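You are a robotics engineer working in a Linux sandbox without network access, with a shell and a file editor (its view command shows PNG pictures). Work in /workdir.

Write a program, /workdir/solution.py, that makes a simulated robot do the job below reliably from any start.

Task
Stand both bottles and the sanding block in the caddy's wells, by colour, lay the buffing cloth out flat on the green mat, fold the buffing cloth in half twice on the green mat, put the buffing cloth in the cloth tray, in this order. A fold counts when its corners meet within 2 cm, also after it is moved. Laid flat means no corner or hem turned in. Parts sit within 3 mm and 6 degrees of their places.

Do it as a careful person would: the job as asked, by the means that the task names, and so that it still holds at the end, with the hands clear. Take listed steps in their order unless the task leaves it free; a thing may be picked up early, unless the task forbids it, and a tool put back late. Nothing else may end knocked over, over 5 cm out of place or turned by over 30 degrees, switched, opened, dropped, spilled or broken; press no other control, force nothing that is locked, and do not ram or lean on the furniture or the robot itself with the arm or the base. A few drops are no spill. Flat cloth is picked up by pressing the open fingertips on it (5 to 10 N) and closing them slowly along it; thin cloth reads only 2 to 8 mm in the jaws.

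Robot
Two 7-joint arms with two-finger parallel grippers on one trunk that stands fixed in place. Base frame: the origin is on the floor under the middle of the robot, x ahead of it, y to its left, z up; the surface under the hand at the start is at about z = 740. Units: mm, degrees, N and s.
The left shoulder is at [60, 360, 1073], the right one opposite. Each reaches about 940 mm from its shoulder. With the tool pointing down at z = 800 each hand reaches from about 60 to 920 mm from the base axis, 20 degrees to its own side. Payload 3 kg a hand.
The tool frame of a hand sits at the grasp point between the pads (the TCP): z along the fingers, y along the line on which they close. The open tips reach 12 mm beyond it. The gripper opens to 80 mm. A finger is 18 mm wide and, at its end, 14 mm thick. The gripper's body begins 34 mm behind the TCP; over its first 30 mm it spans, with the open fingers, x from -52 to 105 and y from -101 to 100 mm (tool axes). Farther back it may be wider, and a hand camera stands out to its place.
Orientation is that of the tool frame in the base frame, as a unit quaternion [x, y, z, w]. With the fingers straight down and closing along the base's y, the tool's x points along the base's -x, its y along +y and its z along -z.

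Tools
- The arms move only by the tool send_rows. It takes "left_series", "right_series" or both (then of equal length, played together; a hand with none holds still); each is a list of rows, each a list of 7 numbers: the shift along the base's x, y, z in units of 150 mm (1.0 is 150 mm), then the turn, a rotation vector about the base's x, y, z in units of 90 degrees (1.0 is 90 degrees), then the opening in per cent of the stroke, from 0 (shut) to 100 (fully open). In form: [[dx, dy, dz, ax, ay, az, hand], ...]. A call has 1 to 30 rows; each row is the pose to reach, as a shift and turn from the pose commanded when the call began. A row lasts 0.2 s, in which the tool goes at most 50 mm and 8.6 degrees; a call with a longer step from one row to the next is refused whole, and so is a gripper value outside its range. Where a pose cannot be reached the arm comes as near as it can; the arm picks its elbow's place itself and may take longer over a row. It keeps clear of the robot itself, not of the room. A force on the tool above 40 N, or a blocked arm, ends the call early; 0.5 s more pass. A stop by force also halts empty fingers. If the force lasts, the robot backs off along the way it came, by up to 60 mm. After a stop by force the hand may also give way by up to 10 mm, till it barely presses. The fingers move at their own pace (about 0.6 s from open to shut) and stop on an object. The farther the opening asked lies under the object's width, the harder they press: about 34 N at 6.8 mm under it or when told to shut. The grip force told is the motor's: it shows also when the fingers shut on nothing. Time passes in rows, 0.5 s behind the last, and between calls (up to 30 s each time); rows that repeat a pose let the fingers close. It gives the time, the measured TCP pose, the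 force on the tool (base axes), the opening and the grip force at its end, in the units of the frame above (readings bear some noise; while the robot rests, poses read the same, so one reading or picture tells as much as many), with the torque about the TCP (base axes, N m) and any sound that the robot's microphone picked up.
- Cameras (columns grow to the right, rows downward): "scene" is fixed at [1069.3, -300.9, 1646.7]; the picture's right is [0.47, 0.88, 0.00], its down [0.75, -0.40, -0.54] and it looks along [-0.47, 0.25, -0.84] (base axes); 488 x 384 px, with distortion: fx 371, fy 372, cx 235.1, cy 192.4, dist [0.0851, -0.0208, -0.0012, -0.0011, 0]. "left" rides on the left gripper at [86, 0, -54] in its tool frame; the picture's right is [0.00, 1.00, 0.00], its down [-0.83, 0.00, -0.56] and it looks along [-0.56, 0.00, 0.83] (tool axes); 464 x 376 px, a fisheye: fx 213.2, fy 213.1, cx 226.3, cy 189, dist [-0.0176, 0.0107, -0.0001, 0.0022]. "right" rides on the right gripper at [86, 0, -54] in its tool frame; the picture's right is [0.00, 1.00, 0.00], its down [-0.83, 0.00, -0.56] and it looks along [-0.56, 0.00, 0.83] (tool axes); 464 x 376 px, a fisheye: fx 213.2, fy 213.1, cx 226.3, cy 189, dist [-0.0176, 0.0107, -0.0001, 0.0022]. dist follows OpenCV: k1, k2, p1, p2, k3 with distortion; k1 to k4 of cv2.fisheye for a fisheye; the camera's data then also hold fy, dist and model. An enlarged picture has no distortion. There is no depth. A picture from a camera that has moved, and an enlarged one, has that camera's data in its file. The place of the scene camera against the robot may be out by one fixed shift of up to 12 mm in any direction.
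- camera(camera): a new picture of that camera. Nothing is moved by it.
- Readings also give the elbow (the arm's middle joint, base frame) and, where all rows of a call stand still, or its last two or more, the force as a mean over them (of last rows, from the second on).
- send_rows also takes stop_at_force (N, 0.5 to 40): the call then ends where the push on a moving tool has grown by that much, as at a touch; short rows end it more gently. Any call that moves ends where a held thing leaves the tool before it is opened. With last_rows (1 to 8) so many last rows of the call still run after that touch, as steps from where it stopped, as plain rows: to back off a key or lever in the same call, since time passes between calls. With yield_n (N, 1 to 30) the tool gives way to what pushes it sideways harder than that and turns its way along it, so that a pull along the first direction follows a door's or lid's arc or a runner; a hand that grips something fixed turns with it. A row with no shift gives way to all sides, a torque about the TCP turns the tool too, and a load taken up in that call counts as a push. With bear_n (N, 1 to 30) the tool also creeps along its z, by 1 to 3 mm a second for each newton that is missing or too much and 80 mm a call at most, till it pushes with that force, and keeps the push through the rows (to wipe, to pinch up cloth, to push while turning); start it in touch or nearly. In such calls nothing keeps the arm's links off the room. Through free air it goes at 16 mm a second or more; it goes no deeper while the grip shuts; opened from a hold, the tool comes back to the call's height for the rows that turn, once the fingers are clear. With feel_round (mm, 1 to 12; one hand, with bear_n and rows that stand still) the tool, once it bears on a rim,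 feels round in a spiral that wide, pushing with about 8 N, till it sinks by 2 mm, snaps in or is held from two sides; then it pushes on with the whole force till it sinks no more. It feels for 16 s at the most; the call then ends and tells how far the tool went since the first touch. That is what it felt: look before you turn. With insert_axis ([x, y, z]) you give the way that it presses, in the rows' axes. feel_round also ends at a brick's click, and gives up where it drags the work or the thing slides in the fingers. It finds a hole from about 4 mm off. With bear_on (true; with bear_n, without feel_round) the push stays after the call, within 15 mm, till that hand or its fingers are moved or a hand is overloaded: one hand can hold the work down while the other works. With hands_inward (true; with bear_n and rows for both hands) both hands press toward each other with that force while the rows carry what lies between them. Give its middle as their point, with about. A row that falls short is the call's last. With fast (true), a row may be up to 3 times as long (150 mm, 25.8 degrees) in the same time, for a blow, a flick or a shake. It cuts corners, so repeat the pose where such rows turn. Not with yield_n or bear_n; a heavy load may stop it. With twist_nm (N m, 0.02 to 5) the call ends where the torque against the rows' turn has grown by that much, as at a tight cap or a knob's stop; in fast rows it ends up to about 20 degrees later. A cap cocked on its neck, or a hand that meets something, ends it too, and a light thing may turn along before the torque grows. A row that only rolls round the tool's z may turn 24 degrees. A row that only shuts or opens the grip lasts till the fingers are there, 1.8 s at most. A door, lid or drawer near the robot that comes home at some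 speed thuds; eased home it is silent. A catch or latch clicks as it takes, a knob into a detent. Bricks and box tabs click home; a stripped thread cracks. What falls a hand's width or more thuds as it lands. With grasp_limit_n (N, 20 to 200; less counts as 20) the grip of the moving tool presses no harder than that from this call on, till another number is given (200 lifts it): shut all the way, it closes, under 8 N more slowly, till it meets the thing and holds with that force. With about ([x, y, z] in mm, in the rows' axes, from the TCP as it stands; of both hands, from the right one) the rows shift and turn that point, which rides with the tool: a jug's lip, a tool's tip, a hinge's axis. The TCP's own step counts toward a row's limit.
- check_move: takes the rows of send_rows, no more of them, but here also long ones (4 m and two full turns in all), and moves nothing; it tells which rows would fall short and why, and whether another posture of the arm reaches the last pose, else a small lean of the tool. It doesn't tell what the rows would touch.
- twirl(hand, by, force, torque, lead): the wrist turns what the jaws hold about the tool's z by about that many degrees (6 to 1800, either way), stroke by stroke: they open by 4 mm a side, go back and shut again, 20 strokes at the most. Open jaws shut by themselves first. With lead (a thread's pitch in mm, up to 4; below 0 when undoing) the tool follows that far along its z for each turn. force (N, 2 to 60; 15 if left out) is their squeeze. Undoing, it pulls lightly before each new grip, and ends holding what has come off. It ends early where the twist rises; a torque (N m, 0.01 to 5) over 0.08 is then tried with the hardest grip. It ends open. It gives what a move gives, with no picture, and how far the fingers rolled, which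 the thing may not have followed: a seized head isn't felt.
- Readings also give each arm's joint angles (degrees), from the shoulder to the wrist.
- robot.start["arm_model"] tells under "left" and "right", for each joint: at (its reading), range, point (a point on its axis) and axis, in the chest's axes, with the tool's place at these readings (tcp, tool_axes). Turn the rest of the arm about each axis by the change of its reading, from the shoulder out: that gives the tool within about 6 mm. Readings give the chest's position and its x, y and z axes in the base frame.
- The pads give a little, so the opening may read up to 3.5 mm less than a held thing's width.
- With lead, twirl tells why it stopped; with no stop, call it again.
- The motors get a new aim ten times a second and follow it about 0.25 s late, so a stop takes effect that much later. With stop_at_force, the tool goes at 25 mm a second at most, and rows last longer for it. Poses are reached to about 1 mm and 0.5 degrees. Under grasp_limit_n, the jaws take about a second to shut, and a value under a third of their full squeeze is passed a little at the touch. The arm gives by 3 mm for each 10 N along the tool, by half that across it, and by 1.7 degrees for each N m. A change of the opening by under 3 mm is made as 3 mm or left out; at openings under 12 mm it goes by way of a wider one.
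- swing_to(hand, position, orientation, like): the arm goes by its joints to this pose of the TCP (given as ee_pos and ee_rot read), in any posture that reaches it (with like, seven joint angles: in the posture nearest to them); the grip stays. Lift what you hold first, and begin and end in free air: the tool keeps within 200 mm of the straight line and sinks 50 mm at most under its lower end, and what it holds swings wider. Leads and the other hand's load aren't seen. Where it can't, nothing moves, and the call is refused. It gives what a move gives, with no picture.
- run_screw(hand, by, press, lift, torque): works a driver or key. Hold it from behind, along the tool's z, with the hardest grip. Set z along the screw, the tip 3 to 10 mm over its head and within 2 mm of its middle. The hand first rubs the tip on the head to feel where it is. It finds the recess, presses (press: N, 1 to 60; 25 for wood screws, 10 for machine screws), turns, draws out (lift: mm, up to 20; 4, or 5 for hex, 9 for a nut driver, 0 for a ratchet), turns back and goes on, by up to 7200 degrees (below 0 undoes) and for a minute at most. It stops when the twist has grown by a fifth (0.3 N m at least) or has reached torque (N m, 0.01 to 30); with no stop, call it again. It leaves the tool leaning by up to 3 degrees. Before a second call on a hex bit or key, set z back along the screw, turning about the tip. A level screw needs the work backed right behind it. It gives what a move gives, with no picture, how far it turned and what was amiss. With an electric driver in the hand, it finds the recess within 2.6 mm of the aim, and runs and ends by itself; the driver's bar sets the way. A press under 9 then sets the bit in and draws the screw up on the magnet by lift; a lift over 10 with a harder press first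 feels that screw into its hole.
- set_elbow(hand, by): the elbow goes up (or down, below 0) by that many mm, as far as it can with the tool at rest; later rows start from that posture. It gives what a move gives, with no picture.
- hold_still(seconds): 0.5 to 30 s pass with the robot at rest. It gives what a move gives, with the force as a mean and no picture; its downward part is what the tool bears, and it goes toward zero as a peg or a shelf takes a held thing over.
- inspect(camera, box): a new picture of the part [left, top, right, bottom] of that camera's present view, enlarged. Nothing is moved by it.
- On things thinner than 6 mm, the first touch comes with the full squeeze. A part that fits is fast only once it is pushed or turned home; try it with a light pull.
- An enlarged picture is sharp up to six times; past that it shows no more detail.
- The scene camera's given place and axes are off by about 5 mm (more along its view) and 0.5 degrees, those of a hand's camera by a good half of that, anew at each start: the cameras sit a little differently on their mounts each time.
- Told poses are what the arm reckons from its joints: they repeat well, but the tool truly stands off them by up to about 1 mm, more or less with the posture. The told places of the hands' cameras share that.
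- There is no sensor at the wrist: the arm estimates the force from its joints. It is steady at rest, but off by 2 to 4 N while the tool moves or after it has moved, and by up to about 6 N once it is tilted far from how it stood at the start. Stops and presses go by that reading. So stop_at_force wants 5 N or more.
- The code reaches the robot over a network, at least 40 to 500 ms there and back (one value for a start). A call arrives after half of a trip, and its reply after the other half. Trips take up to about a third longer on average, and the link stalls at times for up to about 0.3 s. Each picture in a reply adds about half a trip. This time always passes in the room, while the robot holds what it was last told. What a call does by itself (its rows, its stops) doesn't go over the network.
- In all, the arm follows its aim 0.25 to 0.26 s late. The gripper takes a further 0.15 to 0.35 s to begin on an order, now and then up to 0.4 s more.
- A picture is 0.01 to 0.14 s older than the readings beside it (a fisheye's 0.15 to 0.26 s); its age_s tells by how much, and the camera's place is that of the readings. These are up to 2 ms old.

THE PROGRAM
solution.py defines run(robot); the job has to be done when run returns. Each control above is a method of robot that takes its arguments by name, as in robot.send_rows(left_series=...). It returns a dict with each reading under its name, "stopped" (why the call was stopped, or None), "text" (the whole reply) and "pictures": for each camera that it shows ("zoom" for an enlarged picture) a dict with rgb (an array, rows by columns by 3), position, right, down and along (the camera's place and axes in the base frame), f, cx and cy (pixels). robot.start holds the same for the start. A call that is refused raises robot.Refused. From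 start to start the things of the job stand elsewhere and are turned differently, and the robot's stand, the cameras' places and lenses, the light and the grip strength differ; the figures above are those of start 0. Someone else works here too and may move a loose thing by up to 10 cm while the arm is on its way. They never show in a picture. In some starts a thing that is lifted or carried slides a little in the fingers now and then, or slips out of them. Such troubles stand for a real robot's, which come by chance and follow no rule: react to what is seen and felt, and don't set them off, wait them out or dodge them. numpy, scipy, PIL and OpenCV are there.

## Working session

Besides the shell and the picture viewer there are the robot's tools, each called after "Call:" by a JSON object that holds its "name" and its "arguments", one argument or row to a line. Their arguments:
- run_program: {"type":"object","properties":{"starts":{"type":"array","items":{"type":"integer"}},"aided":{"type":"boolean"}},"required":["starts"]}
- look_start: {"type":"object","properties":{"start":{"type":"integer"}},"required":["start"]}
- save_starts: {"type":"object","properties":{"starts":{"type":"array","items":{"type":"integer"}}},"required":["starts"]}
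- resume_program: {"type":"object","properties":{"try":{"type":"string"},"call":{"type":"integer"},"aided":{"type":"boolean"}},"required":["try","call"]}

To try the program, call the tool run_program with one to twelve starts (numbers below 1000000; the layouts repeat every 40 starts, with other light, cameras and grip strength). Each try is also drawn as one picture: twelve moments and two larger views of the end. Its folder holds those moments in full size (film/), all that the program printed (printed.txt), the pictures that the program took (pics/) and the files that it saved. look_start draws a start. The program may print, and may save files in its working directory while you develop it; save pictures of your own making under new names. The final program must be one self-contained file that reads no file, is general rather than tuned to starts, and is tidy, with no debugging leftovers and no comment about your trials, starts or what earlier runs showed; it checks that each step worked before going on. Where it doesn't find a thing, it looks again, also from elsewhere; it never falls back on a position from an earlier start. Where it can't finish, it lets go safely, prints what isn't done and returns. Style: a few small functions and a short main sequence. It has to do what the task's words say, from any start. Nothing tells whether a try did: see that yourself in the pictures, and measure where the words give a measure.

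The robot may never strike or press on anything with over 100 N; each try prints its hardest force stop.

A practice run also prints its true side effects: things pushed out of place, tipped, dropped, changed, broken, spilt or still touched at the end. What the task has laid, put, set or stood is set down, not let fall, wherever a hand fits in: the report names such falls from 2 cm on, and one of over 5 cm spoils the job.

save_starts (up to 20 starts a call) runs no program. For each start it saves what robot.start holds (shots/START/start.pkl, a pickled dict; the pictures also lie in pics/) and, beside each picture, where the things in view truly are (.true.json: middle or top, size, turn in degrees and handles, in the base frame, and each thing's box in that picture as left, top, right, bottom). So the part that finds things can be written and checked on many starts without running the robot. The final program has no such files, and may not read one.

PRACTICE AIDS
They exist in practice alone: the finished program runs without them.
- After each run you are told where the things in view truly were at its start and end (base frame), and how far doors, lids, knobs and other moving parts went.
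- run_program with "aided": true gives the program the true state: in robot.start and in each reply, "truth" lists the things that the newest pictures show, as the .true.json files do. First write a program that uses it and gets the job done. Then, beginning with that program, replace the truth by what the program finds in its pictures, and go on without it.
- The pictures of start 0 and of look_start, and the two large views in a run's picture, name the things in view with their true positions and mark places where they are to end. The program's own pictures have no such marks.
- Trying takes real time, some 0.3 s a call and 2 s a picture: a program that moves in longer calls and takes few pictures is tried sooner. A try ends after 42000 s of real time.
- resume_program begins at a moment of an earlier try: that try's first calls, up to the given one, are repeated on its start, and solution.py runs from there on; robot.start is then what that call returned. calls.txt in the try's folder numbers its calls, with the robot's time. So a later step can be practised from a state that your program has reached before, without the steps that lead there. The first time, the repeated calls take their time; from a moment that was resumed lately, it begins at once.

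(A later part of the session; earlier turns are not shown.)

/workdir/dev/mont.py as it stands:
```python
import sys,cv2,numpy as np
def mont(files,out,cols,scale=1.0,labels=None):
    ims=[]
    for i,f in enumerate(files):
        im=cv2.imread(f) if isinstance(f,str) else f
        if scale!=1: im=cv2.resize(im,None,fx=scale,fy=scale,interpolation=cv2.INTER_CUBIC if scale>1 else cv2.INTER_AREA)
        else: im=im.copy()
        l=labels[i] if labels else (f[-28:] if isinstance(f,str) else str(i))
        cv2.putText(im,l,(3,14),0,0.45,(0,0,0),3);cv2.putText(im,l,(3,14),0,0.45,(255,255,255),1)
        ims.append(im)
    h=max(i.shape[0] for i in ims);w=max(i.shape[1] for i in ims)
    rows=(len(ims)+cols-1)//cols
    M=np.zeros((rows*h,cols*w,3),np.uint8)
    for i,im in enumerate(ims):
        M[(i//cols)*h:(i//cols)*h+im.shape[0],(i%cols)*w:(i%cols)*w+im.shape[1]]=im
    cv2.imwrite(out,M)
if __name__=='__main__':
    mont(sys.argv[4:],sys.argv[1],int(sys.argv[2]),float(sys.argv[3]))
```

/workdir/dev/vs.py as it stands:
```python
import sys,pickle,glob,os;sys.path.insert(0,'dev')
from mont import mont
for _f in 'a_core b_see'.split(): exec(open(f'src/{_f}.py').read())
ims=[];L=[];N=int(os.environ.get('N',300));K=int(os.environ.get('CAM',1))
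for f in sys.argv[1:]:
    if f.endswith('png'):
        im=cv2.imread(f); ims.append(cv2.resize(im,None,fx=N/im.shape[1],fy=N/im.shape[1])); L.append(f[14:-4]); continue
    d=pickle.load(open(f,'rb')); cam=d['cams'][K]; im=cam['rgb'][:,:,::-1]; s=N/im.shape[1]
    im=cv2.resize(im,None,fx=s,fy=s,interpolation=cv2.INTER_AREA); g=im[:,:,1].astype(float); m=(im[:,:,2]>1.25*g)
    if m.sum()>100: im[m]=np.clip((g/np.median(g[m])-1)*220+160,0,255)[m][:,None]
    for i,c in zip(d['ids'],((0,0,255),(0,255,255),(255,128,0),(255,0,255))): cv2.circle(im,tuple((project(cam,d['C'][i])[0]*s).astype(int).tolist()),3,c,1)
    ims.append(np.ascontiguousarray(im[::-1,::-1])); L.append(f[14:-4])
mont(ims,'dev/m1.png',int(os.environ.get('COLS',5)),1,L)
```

```bash
cd /workdir && cat src/d2_stack.py src/e_hold.py
```

```text
# ---------------------------------------------------------------- seeing the layers at a corner

def hem_map(cam, corner, inward, floor):
    """A map of a corner with its tip toward the last row: the places, and how much each looks like a hem,
    which is a step from lit cloth down into shade."""
    across, along = np.meshgrid(np.arange(-55, 55, 0.5), np.arange(85, -30, -0.5))
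    places = corner + across[..., None] * left_of(inward) + along[..., None] * inward
    uv = project(cam, np.c_[places.reshape(-1, 2), np.full(along.size, floor)]).astype(np.float32).reshape(places.shape)
    red, green, blue = cv2.split(cv2.remap(cam['rgb'].astype(np.float32), uv, None, cv2.INTER_LINEAR, borderMode=cv2.BORDER_REPLICATE))
    light = np.log(0.6 * red + 0.4 * green + 12)
    light -= cv2.GaussianBlur(light, (0, 0), 4) / 2
    down, aside = (ndimage.gaussian_filter(light, 0.8, order) for order in ((1, 0), (0, 1)))
    cloth = ndimage.maximum_filter1d((red > 1.22 * green) & (red > 1.5 * blue), 7, axis=0)
    return places, np.clip(np.hypot(1.4 * down, aside) / 0.04 - 0.3, 0, 1) * (cloth & (down < 0.3 * np.abs(aside)))


def follow_hems(gain):
    """For each cell, the score of the best path that slopes down to it from the first column, and its last step."""
    steps = np.arange(-2, 7)[:, None]
    cost = np.where(steps < 1, 0.28, 0.02) * (steps - 1) ** 2
    scores, taken = [np.zeros(len(gain))], []
    for column in gain.T:
        options = np.pad(scores[-1], 6)[np.arange(len(gain)) + 6 - steps] - 0.03 * cost
        scores.append(0.03 * column + 0.97 * options.max(0))
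        taken.append(steps[options.argmax(0), 0])
    return np.array(scores[1:]).T, np.array(taken).T


def trace_corner(gain):
    """The two hems that best meet in a corner: their score, the corner's cell, and their row in each column."""
    left, right = follow_hems(gain), [m[:, ::-1] for m in follow_hems(gain[:, ::-1])]
    score = np.sqrt(left[0].clip(0) * right[0].clip(0))
    cell = np.unravel_index(score.argmax(), score.shape)
    rows = np.full(gain.shape[1], cell[0])
    for (_, taken), onward, end in ((left, -1, 0), (right, 1, len(rows) - 1)):
        for k in range(cell[1], end, onward):
            rows[k + onward] = np.clip(rows[k] - taken[rows[k], k], 0, len(gain) - 1)
    tip = ndimage.gaussian_filter1d(rows * 1.0, 2).argmax()
    return score[cell], (rows[tip], tip), rows


def peel(cam, corner, inward, floor):
    """The scores and the seeming places of the corners of the three highest layers in a picture."""
    places, hems = hem_map(cam, corner, inward, floor)
    rows, covered = np.arange(len(hems))[:, None], 0
    for _ in range(3):
        passed = ndimage.shift(np.cumsum(np.clip(2 * hems - 0.6, 0, 1), axis=0), (5, 0), order=0)
        score, cell, path = trace_corner(np.maximum(hems * (0.6 + 0.4 * np.exp(-passed / 1.5)), covered))
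        yield score, np.array([*places[cell], floor])
        hems = hems * np.maximum.accumulate((rows > path + 12) | ((rows >= path) & (hems < 0.3)), axis=0)
        covered = 0.45 * (np.abs(rows - path) <= 2)


def look_at_corner(rig, corner, inward, slant):
    """An enlarged picture of a corner of the folded cloth from outside it, at a slant that shows its layers."""
    hand, xy = nearer_hand(corner), corner + 30 * inward
    q = view_pose([*xy, MAT], 320, yaw_for(hand, xy, heading(inward)), slant=slant)
    make_way(rig, hand)
    rig.move({hand: [changed(rig.aim[hand], z=max(rig.aim[hand][2], 930)), changed(q, z=max(q[2], 930)), q]}, hold=1)
    return picture(rig, hand, put(box_body(120, 120, 0, 20), [*xy, MAT, heading(inward) + 45]))


class Stack:
    """The corners of the two highest layers at a corner of the folded cloth, and the outermost tip below them.
    Two pictures tell how high each one is."""

    def __init__(self, rig, corner, inward, floor):
        cams = [look_at_corner(rig, corner, inward, slant) for slant in (30, 48)]
        found = []
        for layer in zip(*(peel(cam, corner, inward, floor) for cam in cams)):
            scores, tips = map(np.array, zip(*layer))
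            rays = np.array([(cam['position'] - tip) / (cam['position'][2] - floor) for cam, tip in zip(cams, tips)])
            parallax = rays[1] - rays[0]
            height = np.clip(((tips[0] - tips[1]) @ parallax + 0.3) / (parallax @ parallax + 0.05), 1, 30)
            tips += height * rays
            found.append((scores[1] - 0.04 * max(0, norm(tips[0] - tips[1]) - 3), tips.mean(0)))
        (self.sure, self.top), self.below = found[0], [tip for score, tip in found[1:] if score > 0.72]
        dbg_stack(rig, cams, corner, inward, floor, found)


# ---------------------------------------------------------------- holding the cloth

FINGER = 13.0           # thickness of a fingertip
SHY = 5.0               # a scoop's outer fingertip lands this far off the edge


def holds(rig, hands):
    return all(rig.opening(h) > 0.8 for h in hands)


def tipped(q, lean):
    """The pose with the whole hand turned about a level axis."""
    turned_to = Rot.from_rotvec([lean[1], -lean[0], 0], degrees=True) * tool_rot(q)
    axis = turned_to.apply([0, 0, 1])
    q = changed(q, lean=unit(axis[:2]) * np.degrees(np.arccos(np.clip(-axis[2], -1, 1))))
    return changed(q, yaw=q[3] - (tool_rot(q).inv() * turned_to).as_rotvec(degrees=True)[2])


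def resting(q, floor):
    """The pose at the height at which the lowest edge of the fingertips is on a floor."""
    return changed(q, z=floor + np.abs(tool_rot(q).as_matrix()[2]) @ [9, q[6] / 2 + FINGER, TIP])


def pair_poses(middle, z, angle, width, lean=(0, 0), gap=0.0):
    """Both hands on a line that runs at this angle from the right one to the left one, cameras outward.
    Hands that are close lean apart."""
    apart = np.clip((220 - width) / 5, 0, 22)
    return {h: tipped(pose(middle + SIDE[h] * width / 2 * way(angle), z, angle - 90 - 90 * SIDE[h],
                           -SIDE[h] * apart * way(angle), gap), lean) for h in HANDS}


def strain(poses, obstacles, exact=False):
    """The awkwardness of one hand's pose or of both, with what it costs to have one hand behind the other."""
    taken = {h: q if exact else leaned_out(h, q) for h, q in poses.items()}
    cost = sum(awkwardness(h, q, obstacles) + 0.3 * norm(q[4:6] - poses[h][4:6]) + q[2] - poses[h][2]
               for h, q in taken.items())
    if len(poses) > 1:
        left, right = poses['left'], poses['right']
        limit = 98 - 0.085 * (left[0] + right[0] - 1200) - 0.03 * (left[2] - MAT)
        cost += 0.16 * max(0, abs(wrap(heading(left - right) - 90)) + 28 - limit) ** 2
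    return cost


def carry(rig, stations, **how):
    """Takes the holding hands through stations of poses. Tells whether they got there with the cloth."""
    stopped = rig.move({h: [s[h] for s in stations] for h in stations[0]}, **{'step': 30, **how})
    return not stopped and holds(rig, stations[0])


def swing(middle, angle, goal, goal_angle, z, width):
    return [pair_poses(middle + (goal - middle) * t, z, angle + (goal_angle - angle) * t, width)
            for t in np.linspace(0, 1, 2 + int(abs(goal_angle - angle) / 8))]


def touch_down(rig, spots, depth):
    """Sets the open fingertips gently on the mat, or on cloth that is at most this deep."""
    for h in spots:
        make_way(rig, h)
    if (rig.move({h: [changed(rig.aim[h], z=max(rig.aim[h][2], 950)), changed(q, z=950)] for h, q in spots.items()})
            or rig.move({h: [resting(q, MAT + 70), resting(q, MAT + depth + 14), resting(q, MAT + depth + 4)]
                         for h, q in spots.items()}, step=30, exact=True)):
        return False
    for h, q in spots.items():
        rig.move({h: [resting(q, MAT - 1.5)]}, step=1.4, exact=True, stop_at_force=12)
    for h, q in spots.items():
        rig.grip([h], [q[6]] * 2, bear_n=7)
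    log('  pressed', [(round(float(rig.pos(h)[2] - resting(q, MAT)[2]), 1), rig.read[h + '_ft_force'][2], round(float(rig.rot(h).inv().apply(rig.read[h + '_moment'])[0]), 2)) for h, q in spots.items()])
    return True


def shut(rig, hands):
    """Closes the fingers slowly, and eases their press on the mat as they meet. Tells whether they hold the cloth."""
    for _ in range(3):
        gap = min(rig.opening(h) for h in hands)
        if gap < 22 or not rig.grip(hands, np.linspace(gap - 6, 12, int(gap / 7))):
            break
    rig.read = rig.robot.send_rows(**{h + '_series': [[0, 0, up / 150, 0, 0, 0, 0] for up in (1, 2, 2, 2.5, 3, 3)]
                                      for h in hands}, grasp_limit_n=30)
    if rig.read['stopped']:
        rig.grip(hands, [0])
    for h in hands:
        rig.aim[h] = rig.measured(h, 0)
    log('  shut', [rig.opening(h) for h in hands], 'call', rig.robot.calls)
    return holds(rig, hands)


def pinch(rig, spots, depth):
    """Presses the open fingertips on the cloth and closes them along it, which raises a ridge in its top layer."""
    return touch_down(rig, spots, depth) and shut(rig, spots)


def scooping(q, inward, depth, gap):
    """From the pose in which the fingers end shut: the one at this opening that has the inner fingertip
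    on cloth of this depth and the outer one on the mat."""
    slope = depth / (FINGER + max(gap, 20))
    q = tipped(changed(q, xy=q[:2] - gap / 2 * inward, gap=gap), np.degrees(slope) * inward)
    return changed(q, z=MAT + depth - slope * gap / 2 + np.abs(tool_rot(q).as_matrix()[2]) @ [9, 0, TIP])


def level(rig, hand, inward):
    """Tilts a hand till both fingertips bear alike. Returns how much higher the inner one is."""
    gap = rig.aim[hand][6]
    for _ in range(5):
        rig.grip([hand], [gap] * 3, bear_n=14)
        force = np.array(rig.read[hand + '_ft_force'])
        moment = 1000 * np.array(rig.read[hand + '_moment']) + np.cross([0, 0, TIP], force)
        bias = moment[:2] @ left_of(inward) / max(force[2], 3) / (gap + FINGER) * 2
        log('  level', hand, round(bias, 2))
        if abs(bias) < 0.42:
            break
        turn = 0.7 * np.clip(bias, -1, 1) * left_of(inward) / 90
        rig.read = rig.robot.send_rows(**{hand + '_series': [[0, 0, 0, *turn.tolist(), 0, gap / 0.8]]})
    axis = rig.rot(hand).apply([0, 1, 0])
    return axis[2] * np.sign(axis[:2] @ inward) * (gap + FINGER)


def slide(rig, paths, ease=0.0):
    """Takes hands that press on the cloth through poses, counted from where they are. The fingers lag, so they are a row ahead."""
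    rig.read = rig.robot.send_rows(**{
        h + '_series': [row(path[0][:3], tool_rot(path[0]), changed(a, z=a[2] + ease, gap=b[6]))
                        for a, b in zip(path, path[1:] + path[-1:])] for h, path in paths.items()})
    for h, path in paths.items():
        rig.aim[h] = rig.measured(h, path[-1][6])


def scoop(rig, spots, inward, depth, gap):
    """Takes all layers at an edge: the inner fingertip pins them while the outer one gathers them along the mat."""
    if not touch_down(rig, {h: scooping(q, inward, depth, gap) for h, q in spots.items()}, 3):
        return False
    depths = {h: level(rig, h, inward) for h in spots}
    log('  depth', np.round(list(depths.values()), 1), gap)
    slide(rig, {h: [scooping(q, inward, depths[h], g) for g in np.linspace(gap, 12, int(gap / 4))] for h, q in spots.items()}, 1.5)
    return shut(rig, spots)


def scoop_old(rig, spots, inward, depth, gap):
    paths = {h: [scooping(q, inward, depth, g) for g in np.linspace(gap, 12, int(gap / 5))] for h, q in spots.items()}
    if not touch_down(rig, {h: path[0] for h, path in paths.items()}, 3):
        return False
    log('  depth old', gap)
    rig.read = rig.robot.send_rows(**{h + '_series': [row(path[0][:3], tool_rot(path[0]), q) for q in path[1:]]
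                                      for h, path in paths.items()})
    return shut(rig, spots)


def smooth(rig, edge, inward, depth):
    """Unrolls an edge that is curled up: the inner fingertip pins the cloth while the outer one sweeps out over it."""
    def sweep(hand, turn, tilt):
        q = pose(pin, 0, yaw_for(hand, pin, heading(inward) + turn), tilt * left_of(inward))
        path = [resting(tipped(changed(q, xy=pin - gap / 2 * inward, gap=gap), -2.3 * inward), MAT) for gap in np.linspace(12, 78, 10)]
        cost = max(awkwardness(hand, p, rig.obstacles) for p in path[::3]) + abs(tilt) + 5 * (hand != nearer_hand(pin))
        return cost, hand, path

    pin = edge + 70 * inward
    cost, hand, path = min(itertools.starmap(sweep, itertools.product(HANDS, (90, -90), (0, 15, -15, 30, -30))), key=first)
    log('  smooth', hand, edge.round(), round(cost))
    if cost < 140:
        if touch_down(rig, {hand: path[0]}, depth + 3):
            slide(rig, {hand: path})
        rig.rise(hand, MAT + 70)


def nudge(rig, xy, inward, shift, floor):
    """Slides the cloth at a point near a corner along under the shut fingertips."""
    shift = shift * min(1, 35 / norm(shift))
    options = [(awkwardness(h, q, rig.obstacles) + tilt + turn % 180 / 9 + 9 * (h != nearer_hand(xy)), h, q)
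               for h in HANDS for turn in range(0, 360, 90) for tilt in (0, 15, 30)
               for q in [resting(pose(xy, 0, yaw_for(h, xy, heading(inward) + turn), tilt * outward(h, xy), 0), floor)]]
    _, hand, q = min(options, key=lambda o: o[0] + 0.02 * abs(o[2][3] - rig.aim[o[1]][3]))
    make_way(rig, hand)
    if not (rig.move({hand: [changed(rig.aim[hand], z=max(rig.aim[hand][2], 900)), changed(q, z=900)]})
            or rig.move({hand: [changed(q, z=q[2] + 30), changed(q, z=q[2] + 9)]}, step=30, hold=1, exact=True)):
        f0 = rig.read[hand + '_ft_force'][2]  # DBG
        rig.move({hand: [changed(q, z=q[2] + 1)]}, step=0.9, exact=True, stop_at_force=5)
        log('  nudge', shift.round(), round(rig.pos(hand)[2] - q[2], 1), f0, rig.read[hand + '_ft_force'][2])
        slide(rig, {hand: [changed(q, xy=xy + t * shift) for t in np.linspace(0, 1, 4 + int(norm(shift) / 4))]}, -1)
    rig.rise(hand, floor + 80)
    rig.aim[hand][6] = 80


def let_go(rig, hands, gap=30):
    """Opens the fingers and draws them back."""
    gap = max(gap, *(rig.aim[h][6] for h in hands))
    rig.grip(hands, [gap, gap])
    ways = {}
    for h in hands:
        q = rig.measured(h, gap)
        q[:3] -= 40 * finger_way(q)
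        ways[h] = [q, changed(q, z=q[2] + 60)]
    rig.move(ways, step=25)


def put_down(rig, mat):
    """Lowers whatever still hangs in a hand onto the mat and lets go."""
    for hand in sorted(HANDS, key=lambda h: (holds(rig, [h]), h == nearer_hand(mat.centre))):
        if rig.aim[hand][6] < 1:
            q = rig.measured(hand, 0)
            if holds(rig, [hand]) and q[2] > MAT + 60 and rig.aim[OTHER[hand]][6] > 1:
                park(rig, [OTHER[hand]])
                q = changed(q, xy=mat.at(*np.clip(mat.local(q[:2]), -80, 40)), lean=(0, 0))
                rig.move({hand: [q, changed(q, z=MAT + 60)]}, step=30)
            let_go(rig, [hand])
```

```bash
cd /workdir && cat dev/dbg.py; cat dev/s3.sh; ls runs/156_start0 | head -60; cat runs/156_start0/log.txt | tail -25
```

```text
import pickle, time
_n = [0]
_T0 = time.time()
def log(*a):
    with open('log.txt', 'a') as f: print(*a, file=f)
def truth(r, name, key=None):
    for t in r.get('truth', []):
        if t['name'] == name and (key is None or key in t): return t
def dbg(rig, name, view=None):
    _n[0] += 1; n = f'd{_n[0]:02d}_{name}'
    if view is None:
        c = np.mean([rig.pos(h) for h in HANDS if rig.aim[h][6] < 1] or [np.array([650, 0, 800])], 0)
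        r = rig.robot.inspect(camera='scene', box=_box(rig, put(box_body(340, 340, 742, c[2] + 30), [c[0], c[1], 0, 0])))
        cv2.imwrite(n + '.png', r['pictures']['zoom']['rgb'][:, :, ::-1]); t = truth(r, 'buffing cloth')
    else:
        t = rig.__dict__.get('truth_cloth')
        pickle.dump((view.plan.cam, t, view.plan.origin + view.plan.x.shape[0] * view.plan.grain / 2, rig.__dict__.get('mat_dbg')), open(n + '.pkl', 'wb'))
    log(n, 't', rig.read['t'], 'call', rig.robot.calls, [rig.opening(h) for h in HANDS], t and np.array(t['own_corners']).astype(int).tolist(), t and t['lies_open'])
def _box(rig, pts):
    uv = project(rig.robot.start['pictures']['scene'], pts)
    return [int(v) for v in (*np.clip(uv.min(0), 0, [450, 350]), *np.clip(uv.max(0), 30, [488, 384]))]
class Spy:
    """counts calls, logs stops, keeps the truth"""
    def __init__(s, robot):
        s._r = robot; s.start = robot.start; s.Refused = robot.Refused; s.calls = 0; s.rig = None; s.T = {}; s.keep(robot.start)
        if 'scene' not in s.start.get('pictures', {}) or 'left' not in s.start['pictures'] or 'right' not in s.start['pictures']:
            s.start = dict(s.start); s.start['pictures'] = {}
            for c in ('scene', 'left', 'right'):
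                r = robot.camera(camera=c); s.start['pictures'][c] = r['pictures'][c]; s.calls += 1
                s.start['truth'] = s.start.get('truth', []) + r.get('truth', [])
            if 'left_ee_pos' not in s.start:
                r = robot.hold_still(seconds=0.5); s.calls += 1
                s.start.update({k: v for k, v in r.items() if k not in ('pictures', 'truth')})
    def keep(s, r):
        for t in r.get('truth', []): s.T[t['name'] + ('_top' if 'top' in t else '')] = t
    def __getattr__(s, name):
        f = getattr(s._r, name)
        def g(**kw):
            r = f(**kw); s.calls += 1
            if r.get('stopped'): log('  STOP call', s.calls, r["stopped"][:230])
            if name == 'send_rows':
                extra = [l for l in r['text'].split('\n') if not l.startswith(('t:', 'left_', 'right_', 'chest', 'left joints', 'right joints', 'stop'))]
                if extra: log('  call', s.calls, ' | '.join(extra)[:260])
            if s.rig is not None and truth(r, 'buffing cloth'): s.rig.truth_cloth = truth(r, 'buffing cloth')
            s.last = r; s.keep(r)
            return r
        return g
def dbg_pic(rig, name):
    _n[0] += 1; n = f'p{_n[0]:02d}_{name}'
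    (k, cam), = rig.robot.last['pictures'].items()
    pickle.dump((cam, dict(rig.robot.T), {k: v for k, v in rig.read.items() if k not in ('pictures', 'truth')}, dict(rig.mount)), open(n + '.pkl', 'wb'))
    log(n, 't', rig.read['t'], 'call', rig.robot.calls, [rig.read[h + '_joint angles'] for h in HANDS if rig.pos(h)[2] < 1100])
def snap(rig, hand, name, half=60):
    _n[0] += 1; n = f'd{_n[0]:02d}_{name}'
    cam = picture(rig, hand, put(box_body(2*half, 2*half, -half, half/2), [*rig.pos(hand), rig.aim[hand][3]]) if half else None)
    cv2.imwrite(n + '.png', cam['rgb'][::-1, ::-1, ::-1]); t = truth(rig.robot.last, 'buffing cloth')
    log(n, 'call', rig.robot.calls, [rig.opening(h) for h in HANDS], [rig.pos(h).round().tolist() for h in HANDS], t and np.array(t['own_corners']).astype(int).tolist())
def corners(rig):
    return np.array(rig.robot.T['buffing cloth']['own_corners'])
def dbg_near(rig, plan, mask):
    _n[0] += 1; n = f'd{_n[0]:02d}_near'; im = plan.rgb[:, :, ::-1].copy()
    im[mask & ~ndimage.binary_erosion(mask)] = 255
    t = truth(rig.robot.last, 'buffing cloth')
    for k in (t['own_corners'] if t else []): cv2.circle(im, tuple(((np.array(k[:2]) - plan.origin) / plan.grain).astype(int).tolist()), 2, (255, 0, 255), 1)
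    cv2.circle(im, (100, 100), 17, (255, 255, 0), 1)
    cv2.imwrite(n + '.png', im); log(n, 'call', rig.robot.calls, [rig.opening(h) for h in HANDS], t and np.array(t['own_corners']).astype(int).tolist())
def spread_of(rig):
    if 'buffing cloth' not in rig.robot.T: return None
    C = corners(rig); D = C[:, None] - C; return round(float(np.linalg.norm(D[..., :2], axis=2).max())), round(float(np.linalg.norm(D, axis=2).max()))
#!/bin/bash
d=$(ls -d runs/*/ | sort | tail -1); grep -E "${1:-RESULT}" $d/log.txt | grep -v 'changed by as much' | sed -e 's/RESULT //' | cut -c1-150
python3 dev/vs.py $(ls $d/d*.png $d/c*.pkl 2>/dev/null | sed 's#//#/#' | awk -F/ '{n=substr($3,2)+0; print n, $0}' | sort -n | cut -d' ' -f2 | tail -${LAST:-12})
c018_strip.pkl
c019_strip.pkl
c020_strip.pkl
c021_strip.pkl
c022_strip.pkl
calls.txt
d12_top.pkl
d13_top.pkl
d14_top.pkl
d15_top.pkl
d16_topc.pkl
d17_s.pkl
d23_s.pkl
d24_s.pkl
film
film.png
log.txt
p01_wide.pkl
p02_close.pkl
p03_hover.pkl
p04_wide.pkl
p05_close.pkl
p06_hover.pkl
p07_wide.pkl
p08_close.pkl
p09_hover.pkl
p10_wide.pkl
p11_close.pkl
pics
printed.txt
solution.py
RESULT stripA 3,-4,0  | given 0,3 seen -1,3,1(31) 0,2,1(81) 3,-4,1(93) @ 220
  STOP call 223 stopped in row 9 (left hand): the force on the tool changed by as much as was asked; the commanded pose now lies on the row's line, as far along as the tool got
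  nudge [-11. -20.] 3.4 0.9 1.1
RESULT stripA 15,6,-8  | given -2,3 seen -1,5,3(16) -0,3,2(62) 13,7,-3(93) @ 229
  STOP call 232 stopped in row 9 (left hand): the force on the tool changed by as much as was asked; the commanded pose now lies on the row's line, as far along as the tool got
  nudge [-1. -8.] 3.3 0.1 2.2
RESULT stripA 21,7,-8  | given -2,3 seen 0,2,-3(33) 1,1,-3(74) 20,7,-5(91) @ 238
RESULT stripB 2,-7,5  | given 2,4 seen 1,1,3(43) 1,1,3(92) 0,-7,5(95) @ 243
  STOP call 246 stopped in row 9 (right hand): the force on the tool changed by as much as was asked; the commanded pose now lies on the row's line, as far along as the tool got
  nudge [-8. -0.] 3.5 -0.7 0.5
RESULT stripB 1,-0,6  | given 2,4 seen 1,2,2(43) 0,2,2(94) 1,0,8(95) @ 252
RESULT WOULD FAIL the corners of the folded cloth are 20 mm apart
settle right [16.4, 22.1, 23.3, 88.9, -8.1, 82.8, 5.3] -> [35.7, 20.6, 0.0, 88.9, 0.0, 82.5, 0.1] 1.6 None
d23_s t 565.4 call 255 [80.0, 80.0] [[450, 118, 745], [454, -148, 751], [454, -147, 745], [457, 140, 753]] 0.51
  quad [[452, -150], [599, -155], [601, 145], [450, 148]] [149. 299.] 6.0 4.8
RESULT shape [149. 299.] 6 5 call 255
  pressed [(0.1, 7.1, 0.14)]
  level right -0.32
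  depth [1.7] 45.0
  shut [11.2] call 262
RESULT fold2 right 3 0 10.4 45 @ 263
d24_s t 594.3 call 267 [80.0, 80.0] [[452, -143, 754], [454, -149, 751], [454, -147, 744], [429, -24, 743]] 0.32
  quad [[460, -149], [609, -154], [589, 2], [427, 71]] [160. 190.] 30.6 16.2
RESULT shape [160. 190.] 31 16 call 267
RESULT FAILED the cloth is not folded in half real 729
```

```bash
cd /workdir && cat dev/vz.py; cat dev/vs.py; python3 dev/vz.py runs/156_start0/d24_s.pkl $(ls runs/156_start2/d*_s.pkl | tail -1) $(for s in 1 4 7 9 10 14; do ls runs/156_start$s/d*_s.pkl | sed -n 3p; done)
```

```text
import sys,pickle,glob,os;sys.path.insert(0,'dev')
from mont import mont
for _f in 'a_core b_see d1_clothsee'.split(): exec(open(f'src/{_f}.py').read())
ims=[];L=[];H=int(os.environ.get('HALF',185));N=int(os.environ.get('N',480))
for f in sys.argv[1:]:
    if f.endswith('png'):
        im=cv2.imread(f); ims.append(cv2.resize(im,None,fx=N/max(im.shape),fy=N/max(im.shape))); L.append(f[14:-4]); continue
    cam,t,c,m=pickle.load(open(f,'rb'))[:4]
    v=ClothView(Plan(cam,c,260,744),Rect(*m)); p=Plan(cam,v.centre,H,744,2*H/N)
    g=p.rgb[:,:,1].astype(float); mk=cloth_mask(p,Rect(*m)); med=np.median(g[mk]); im=p.rgb[:,:,::-1].copy()
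    e=np.clip((cv2.GaussianBlur(g,(0,0),1)/med-1)*330+150,0,255).astype(np.uint8); im[mk]=e[mk][:,None]
    for k in (t['own_corners'] if t else []):
        k=np.array(k); kk=cam['position']+(k-cam['position'])*(744-cam['position'][2])/(k[2]-cam['position'][2])
        o=tuple(((kk[:2]-p.origin)/p.grain).astype(int).tolist()); cv2.circle(im,o,3,(255,0,255),1); cv2.putText(im,f'{k[2]-743:.0f}',(o[0]+6,o[1]+4),0,0.4,(0,0,255),1)
    ims.append(im); L.append(f[5:8]+f[14:-4])
mont(ims,'dev/m1.png',int(os.environ.get('COLS',4)),1,L)
import sys,pickle,glob,os;sys.path.insert(0,'dev')
from mont import mont
for _f in 'a_core b_see'.split(): exec(open(f'src/{_f}.py').read())
ims=[];L=[];N=int(os.environ.get('N',300));K=int(os.environ.get('CAM',1))
for f in sys.argv[1:]:
    if f.endswith('png'):
        im=cv2.imread(f); ims.append(cv2.resize(im,None,fx=N/im.shape[1],fy=N/im.shape[1])); L.append(f[14:-4]); continue
    d=pickle.load(open(f,'rb')); cam=d['cams'][K]; im=cam['rgb'][:,:,::-1]; s=N/im.shape[1]
    im=cv2.resize(im,None,fx=s,fy=s,interpolation=cv2.INTER_AREA); g=im[:,:,1].astype(float); m=(im[:,:,2]>1.25*g)
    if m.sum()>100: im[m]=np.clip((g/np.median(g[m])-1)*220+160,0,255)[m][:,None]
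    for i,c in zip(d['ids'],((0,0,255),(0,255,255),(255,128,0),(255,0,255))): cv2.circle(im,tuple((project(cam,d['C'][i])[0]*s).astype(int).tolist()),3,c,1)
    ims.append(np.ascontiguousarray(im[::-1,::-1])); L.append(f[14:-4])
mont(ims,'dev/m1.png',int(os.environ.get('COLS',5)),1,L)
```

View /workdir/dev/m1.png

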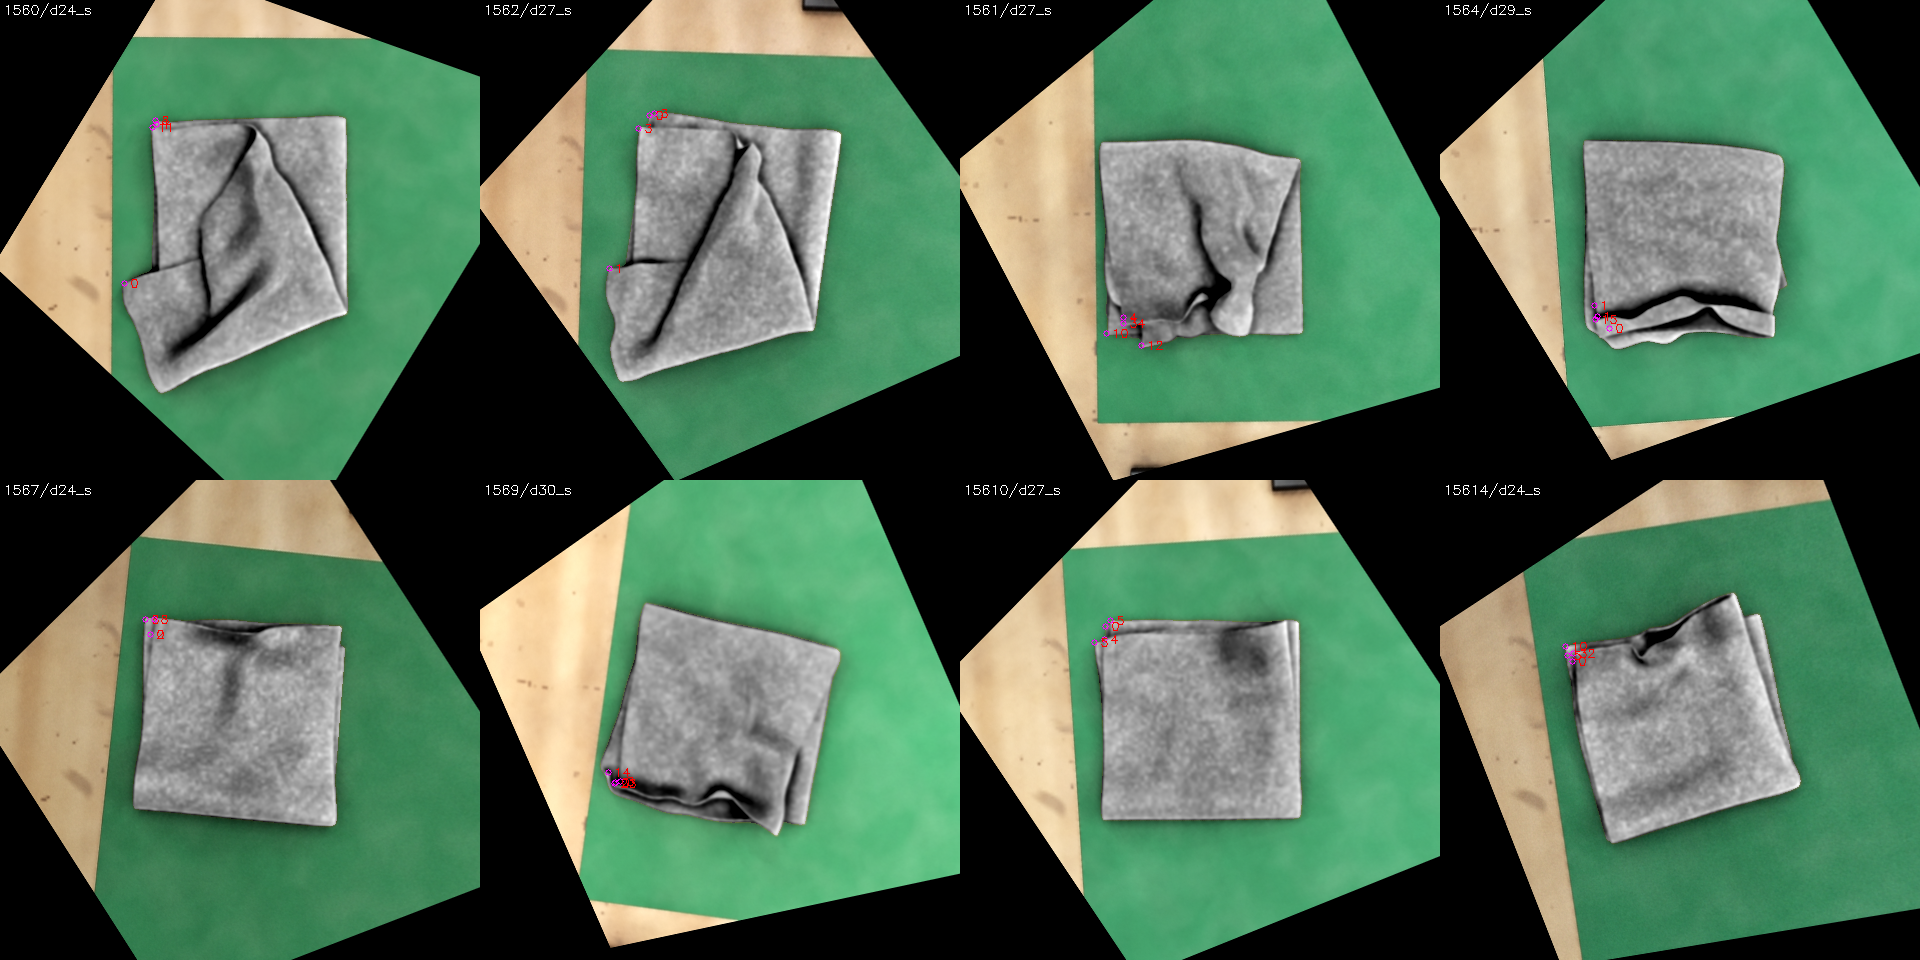

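```bash
cd /workdir && ls -t dev/*.py | head -80 | tr '\n' ' '; python3 - <<'E'
import glob,re,ast
seen={}
for d in sorted(glob.glob('runs/*/solution.py')):
    n=int(d[5:8])
    if n<25: continue
    try: t=ast.parse(open(d).read())
    except: continue
    for f in t.body:
        if isinstance(f,ast.FunctionDef):
            doc=(ast.get_docstring(f) or '').replace('\n',' ')[:130]
            if f.name not in seen:
                seen[f.name]=n
                if n>40 and not f.name.startswith('dbg'): print(n,f.name,doc)
E
```

```text
dev/n1.py dev/vs.py dev/q.py dev/g_fold_tent.py dev/t19.py dev/t18.py dev/m7.py dev/m4.py dev/m5.py dev/m6.py dev/t16.py dev/m2.py dev/t17.py dev/m3.py dev/m0.py dev/m1.py dev/an.py dev/k8.py dev/stall.py dev/k7.py dev/vo.py dev/vz.py dev/vt.py dev/vp.py dev/tr.py dev/tab2.py dev/tab.py dev/t9.py dev/t8.py dev/t7.py dev/t6.py dev/t5.py dev/t4.py dev/t3.py dev/t2.py dev/t15.py dev/t14.py dev/t13.py dev/t12.py dev/t11.py dev/t10.py dev/t1.py dev/p4.py dev/p3.py dev/p2.py dev/mont.py dev/meas.py dev/k9.py dev/k6.py dev/k5.py dev/k4.py dev/k3.py dev/k2.py dev/k1.py dev/j8.py dev/j7.py dev/j6.py dev/j5.py dev/j4.py dev/j3.py dev/j2.py dev/j1.py dev/i2.py dev/i1.py dev/h9.py dev/h8.py dev/h7.py dev/h6.py dev/h5.py dev/h4.py dev/h3.py dev/h2.py dev/h1.py dev/g8.py dev/g7.py dev/g6.py dev/g5.py dev/g4.py dev/g3.py dev/g2.py 41 shot 
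42 begin0 
44 frame 
44 land 
44 squeeze 
44 side 
47 shove 
51 arc 
58 pinch3 
60 strip59 
64 scoop 
65 resting The pose at the height at which the lowest edge of the fingertips is on a floor.
65 strain The awkwardness of one hand's pose or of both, with what it costs to have a wrist near the other arm.
65 carry Takes the holding hands through stations of poses. Tells whether they got there with the cloth.
65 swing 
65 touch_down Sets the open fingertips gently on the mat, or on cloth that is at most this deep.
65 shift Moves the hands on from their commanded poses, so that a push is kept.
65 shut 
66 row The row that takes a hand from a position and rotation to a pose.
66 scooping From the pose in which the fingers end shut: the one at this opening that has the inner fingertip on cloth of this depth and the o
68 measure_mat Views the mat from three sides, which also tells how the camera sits on the hand.
68 find_cloth A view of the whole cloth; it is looked for on the mat first, then round it.
68 put_down Lowers whatever still hangs in a hand onto the mat and lets go.
68 tip_options Ways to lift the cloth by one point of its outline, each with its cost.
68 hem_spots The middle and the angle of a pinch with both hands at two points of a hem, and its poses.
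68 trail_stations 
68 trail_cost 
68 whole_hem_options Ways to lay the cloth out square on the mat by two neighbouring corners.
68 part_hem_options Ways to lay the cloth by a corner and a point of its hem; the corner's other hem then lies straight.
68 lies_flat 
68 end_spots 
68 drape_stations Lays a cloth that hangs by its middle line; the crease ends toward the robot.
68 drape_cost 
68 fold_once Pinches the flat cloth along its middle line, lifts it so that its halves hang together, and lays it down.
68 seen_near The points of cloth round a place on the mat, as the camera of a holding hand shows them.
68 layer_missed Whether cloth still lies at a place from which all layers should have been lifted.
68 zigzag 
68 stack_spots 
68 zigzag_cost 
68 fold_again Lifts the once folded cloth by its near end, lays half of it away from the robot and the other half back on top, onto the lower co
68 tray_stations The cost and the poses of the easiest way to lay the hanging cloth along a diagonal of the tray. side: the hand's yaw against the 
68 stow Takes the folded cloth by its four corners and lays it in the tray. Returns the tray as last seen, or None.
68 spread_of 
68 fake_obstacles 
68 folds 
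69 make_way Parks the other hand, unless it is parked.
70 first 
70 hem_cost The strain of a scoop at a hem, and more where a fingertip could catch the mat's edge.
70 best_lay The cost and the place of the best way to lay the cloth by its hem: a whole hem square on the mat, part of one so that the other h
70 hem_options Ways to lift the cloth by a straight stretch of the outline that lies as low as only a hem does.
72 drag 
73 closeup 
75 body_height How high the lowest point of the hand, fingers apart, is over the bench.
75 overhang How far a rectangle of cloth would stick out over the mat's edge; below zero it lies within.
75 overreach 
75 hem_shortfalls By how much the upper hem of the once folded cloth falls short of the lower one, at its two ends.
75 even_out Slides the upper layer of the once folded cloth with two fingertips till its hem lies on the lower one.
76 edges_of 
76 step_cost What it costs to have fingertips slide where they could catch the mat's edge.
76 easiest_lay 
76 square_lay The cost and the place of the best way to lay the cloth out on the mat by a whole hem, the same side up.
76 turning_lay The cost and the place of the best way to lay the cloth away from the robot, so that its lower hem is next at hand.
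76 edge_spots Whether an edge is scooped or only its top layer pinched, and the hands' poses for that.
76 edge_options 
76 trail_by_edge Takes an edge at two points, lifts the cloth clear and lays it down again.
77 shake 
78 next_hem_cost How hard it would be to take the hem on one side of a cloth that lies open round a point.
78 square_lays Ways to lay the cloth out on the mat by a whole hem, the same side up.
78 turning_lays Ways to lay the cloth by a whole hem so that the opposite hem can be taken next.
78 slanting_lays Ways to lay the cloth by part of a hem so that the held corner's other hem, which hangs straight, can be taken next.
79 stroke Presses shut fingertips on the cloth and draws its top layer along from one set of poses to another. Fingertips that hover a littl
79 look 
80 lane_cost How hard it would be to take the hems that may show once the cloth is drawn out along a line.
81 hem_grasp The cost and the poses, if there are any, of a scoop with both hands at a hem; they tilt along it where that helps.
84 corner_near The corner of the lying cloth near a place, whose two edges face these ways; None if there is none.
84 state 
84 pairs 
89 likely_hems The sides of a cloth that is nearly open; else the straight edges that cast little shadow, unlike folds.
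89 reaching_pair Both hands one behind the other, tilted as far as the farther one needs it and lifted clear of the bench.
89 end_over_end The cost, the hand at the corners, the poses to scoop and those to carry for the easier way to fold the once folded cloth, whose o
89 place_for_folds Where the open side of the once folded cloth is best laid: its middle and its angle.
89 rel corner offsets (along a->b, across) from the first
91 trial 
92 mom 
93 lever where the press acts, from the middle toward the inner finger
93 slope_of 
93 level 
98 offs 
98 peek 
99 pat 
99 spine_stow 
100 unpinch 
102 scoop2 
102 fold1h 
103 catch 
107 look_at_corner An enlarged picture of a corner of the folded cloth, taken at a slant between the fingers, which shows its layers.
107 at_edge The poses of a scoop, each shifted to where the edge truly is in front of its fingers.
107 smooth Strokes over the cloth with the open fingers abreast.
107 stack 
111 slide Takes hands that press on the cloth through poses, counted from where they are. The fingers lag, so they are a row ahead.
111 scoop_old 
111 smooth_out Smooths a cloth that is nearly flat where it was held, then at blunt corners. Returns a new view of it.
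112 stow2 
116 hem_map A map of a corner with its tip toward the last row: the places, and how much each looks like a hem, which is a step from lit cloth
116 follow_hems For each cell, the score of the best path that slopes down to it from the first column, and its last step.
116 trace_corner The two hems that best meet in a corner: their score, the corner's cell, and their row in each column.
116 peel The scores and the seeming places of the corners of the three highest layers in a picture.
117 require 
117 nudge Slides the top layer of the cloth under the shut fingertips.
117 lay_half_over Lifts the flat cloth by its near hem, lays half of it away from the robot and the other half back on top, onto the lower corners a
117 lay_end_over Lays the end of the once folded cloth with corner a onto the one with corner b. The opening hands go on forward, so that the gripp
117 draw_into_tray Takes the folded cloth by its second crease, which faces this way, and draws it over the rim into the tray. The grip is well away 
117 folded_shape The sides of the folded cloth round a place, which must be half as wide as the cloth and this long.
117 match_corners Slides the top layer's corner onto those below it, some of which may be known but hidden. Returns all of these corners, the top on
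117 require_meeting 
117 cycle 
120 match_pair Slides an upper corner of the once folded cloth to this offset from the lower one. Returns both.
120 match_stack Draws the upper layers at the open corner onto the lowest one, whose place is told from the first look. The second layer follows t
123 find_tray Looks where the tray stands now, and notes its rim and the caddy as the things to keep clear of.
123 do_cloth Spreads the cloth, folds it twice and stows it. Where a step goes wrong, it is spread anew.
124 tent goal: where the crease is to lie
127 corner_pic 
127 second 
130 lay 
130 close 
132 four 
133 gath 
133 ridge_pic 
133 strip_line 
134 lay2 
135 raise_ridge 
135 take_ridge 
138 jog 
142 push 
143 pinned 
143 dragged 
144 order 
144 turn_page 
146 pinch_level A pinch in which both fingertips gather alike, so that the ridge rises half way between them.
146 tent_stations Lays a cloth that hangs by its middle line on its side, from the lower edges on.
146 lay_tent Lifts the cloth by the ridge in the fingers and lays it down. The opening hands push the ridge over.
146 near_edge_places Places for a rectangle of cloth along the mat's near edge.
146 second_fold_plan For a once folded cloth whose crease faces away: the cost, the poses that take a ridge across it, and the stations and the way in 
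146 first_fold_plan The stations and the way in which the cloth is best laid at its first fold, with the second one in mind.
148 watch 
151 tow_path The places of the middle of a towed cloth along a smooth curve, and its headings.
152 flaws The blunt corners and rolled hems of an open cloth: a point of the edge and the way inward for each.
152 tow_plan The cost, the hand, its pose at the corner and the path of the straightest tow into the tray.
152 check_stack Makes sure that the corners of the twice folded cloth meet.
154 side_pic 
154 setup 
156 apart 
```

```bash
cd /workdir && python3 - <<'E'
import glob,ast
for n,names in ((144,['turn_page']),(143,['pinned']),):
    d=glob.glob(f'runs/{n}_*')[0]; s=open(d+'/solution.py').read()
    for f in ast.parse(s).body:
        if isinstance(f,ast.FunctionDef) and f.name in names: print(ast.get_source_segment(s,f)[:1100])
E
grep -h RESULT runs/143_*/log.txt runs/144_*/log.txt runs/145_*/log.txt | cut -c8-110 | head -40; grep -n 'def view_pose' -A12 src/b_see.py;  grep -n 'def picture' -A16 src/b_see.py
```

```text
def turn_page(rig,mat,e,o,sweeps=()):
    strip=state(rig,mat,'strip'); log('RESULT',pairs(rig,e,o))
    C=corners(rig)[rig.order]; a,b=C[3,:2],C[0,:2]
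    cost,spots,path=end_over_end(rig.obstacles,a,b); inward=unit(b-a)
    ok=scoop(rig,at_edge(spots,strip.outline,inward,END_GAP),inward,END_DEPTH,END_GAP) and carry(rig,path,step=18,hold=1,exact=True)
    nr=min(HANDS,key=lambda h:-rig.pos(h)[:2]@o); snap(rig,nr,'landed',0); log('RESULT landed',stack(rig,e,o),rig.robot.calls)
    rig.grip(HANDS,[16])
    rig.move({h:[changed(q,xy=q[:2]+run*inward,z=q[2]+up,gap=gap) for run,up,gap in ((22,0,60),(50,4,60),(65,25,60),(65,70,60))] for h,q in path[-1].items()},step=10)
    dbg_side(rig,b-60*e-66*o); state(rig,mat,'square'); log('RESULT free',stack(rig,e,o),rig.robot.calls)
    for inset in sweeps: smooth(rig,b-14*e-inset*o,-e,SPINE_DEPTH)
    corner_pic(rig,b,unit(-e-o)); log('RESULT end',stack(rig,e,o),rig.robot.calls)
def pinned(rig,a,b,d,gap=56,pin=56):
    far,nr='left','right'
    pair=pair_poses((a+24*d+b-8*d)/2,MAT,heading(d),116,gap=gap); pair[nr][6]=pin
    touch_down(rig,pair,3)
    for h in HANDS: level(rig,h,left_of(d))
    rig.grip([far],np.linspace(gap-3,25,12))
    if not shut(rig,[far]): raise Failed('miss')
    log('RESULT pinched @',rig.robot.calls)
pinched @ 24
low 0,-0 top 2,2 dx -2,2 @26
low 10,10 top 10,14 dx -1,3 @28
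low 14,22 top 16,26 dx -2,4 @30
low 16,28 top 18,32 dx -1,4 @32
low 16,28 top 18,32 dx -1,3 @35 2.1
hang [[538.0, -89.0, 743.0], [496.0, -135.0, 757.0], [488.0, -118.0, 752.0], [598.0, -60.0, 745.0]]
laid -29,-59,2 27,49,0 21,35,0 => (122, 122) @39
-28,-59,2 27,49,0 22,35,0 => (121, 121) @46
B -2,1,1 A -2,3,1 @6
B 8,-2,0 A 5,11,0 @15
landed 2,1,1 -64,8,26 -65,-10,18 => (68, 71) 30
free 3,2,1 6,15,7 -21,-5,5 => (34, 34) 38
end 3,2,1 6,15,7 -21,-5,5 => (34, 34) 40
low 26,28 top 28,30 dx 6,4 @9
low 32,34 top 34,36 dx 7,4 @11
low 32,34 top 34,36 dx 7,4 @13
low 42,42 top 50,44 dx 1,3 @16 4.4
hang [[480.0, -148.0, 775.0], [481.0, -152.0, 786.0], [484.0, -136.0, 784.0], [484.0, -145.0, 777.0]]
laid 0,-13,-2 -10,1,1 -15,-14,-2 => (21, 21) @20
0,-13,-1 -9,2,1 -14,-14,-1 => (20, 20) @26
49:def view_pose(target, distance, yaw, lean=(0, 0), slant=18):
50-    """A pose from which the hand's camera sees the target at this slant against the fingers."""
51-    q = pose((0, 0), 0, yaw, lean)
52-    sight = np.array([-np.sin(np.radians(slant)), 0, np.cos(np.radians(slant))])
53-    q[:3] = np.asarray(target) - tool_rot(q).apply(LENS + distance * sight)
54-    return q
55-
56-
57-def hsv(rgb):
58-    """Hue in degrees, saturation and value from 0 to 1."""
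59-    return cv2.split(cv2.cvtColor(rgb.astype(np.float32) / 255, cv2.COLOR_RGB2HSV))
60-
61-
34:def picture(rig, hand, points=None):
35-    """A picture of a hand's camera; with points, an enlarged one of the part that holds them."""
36-    if points is None:
37-        cam = rig.robot.camera(camera=hand)['pictures'][hand]
38-    else:
39-        start = rig.robot.start
40-        whole = turned(start['pictures'][hand], rig.rot(hand) * Rot.from_quat(start[hand + '_ee_rot']).inv(),
41-                       rig.pos(hand) + rig.rot(hand).apply(LENS))
42-        size, uv = np.array(whole['rgb'].shape[1::-1]), project(whole, points)
43-        low, high = np.clip(uv.min(0), 0, size - 24), np.clip(uv.max(0) + 1, 24, size)
44-        box = [int(v) for v in (*low, *np.maximum(high, low + 24))]
45-        cam = rig.robot.inspect(camera=hand, box=box)['pictures']['zoom']
46-    return remounted(dict(cam, tool=rig.rot(hand)), rig.mount[hand])
47-
48-
49-def view_pose(target, distance, yaw, lean=(0, 0), slant=18):
50-    """A pose from which the hand's camera sees the target at this slant against the fingers."""
```

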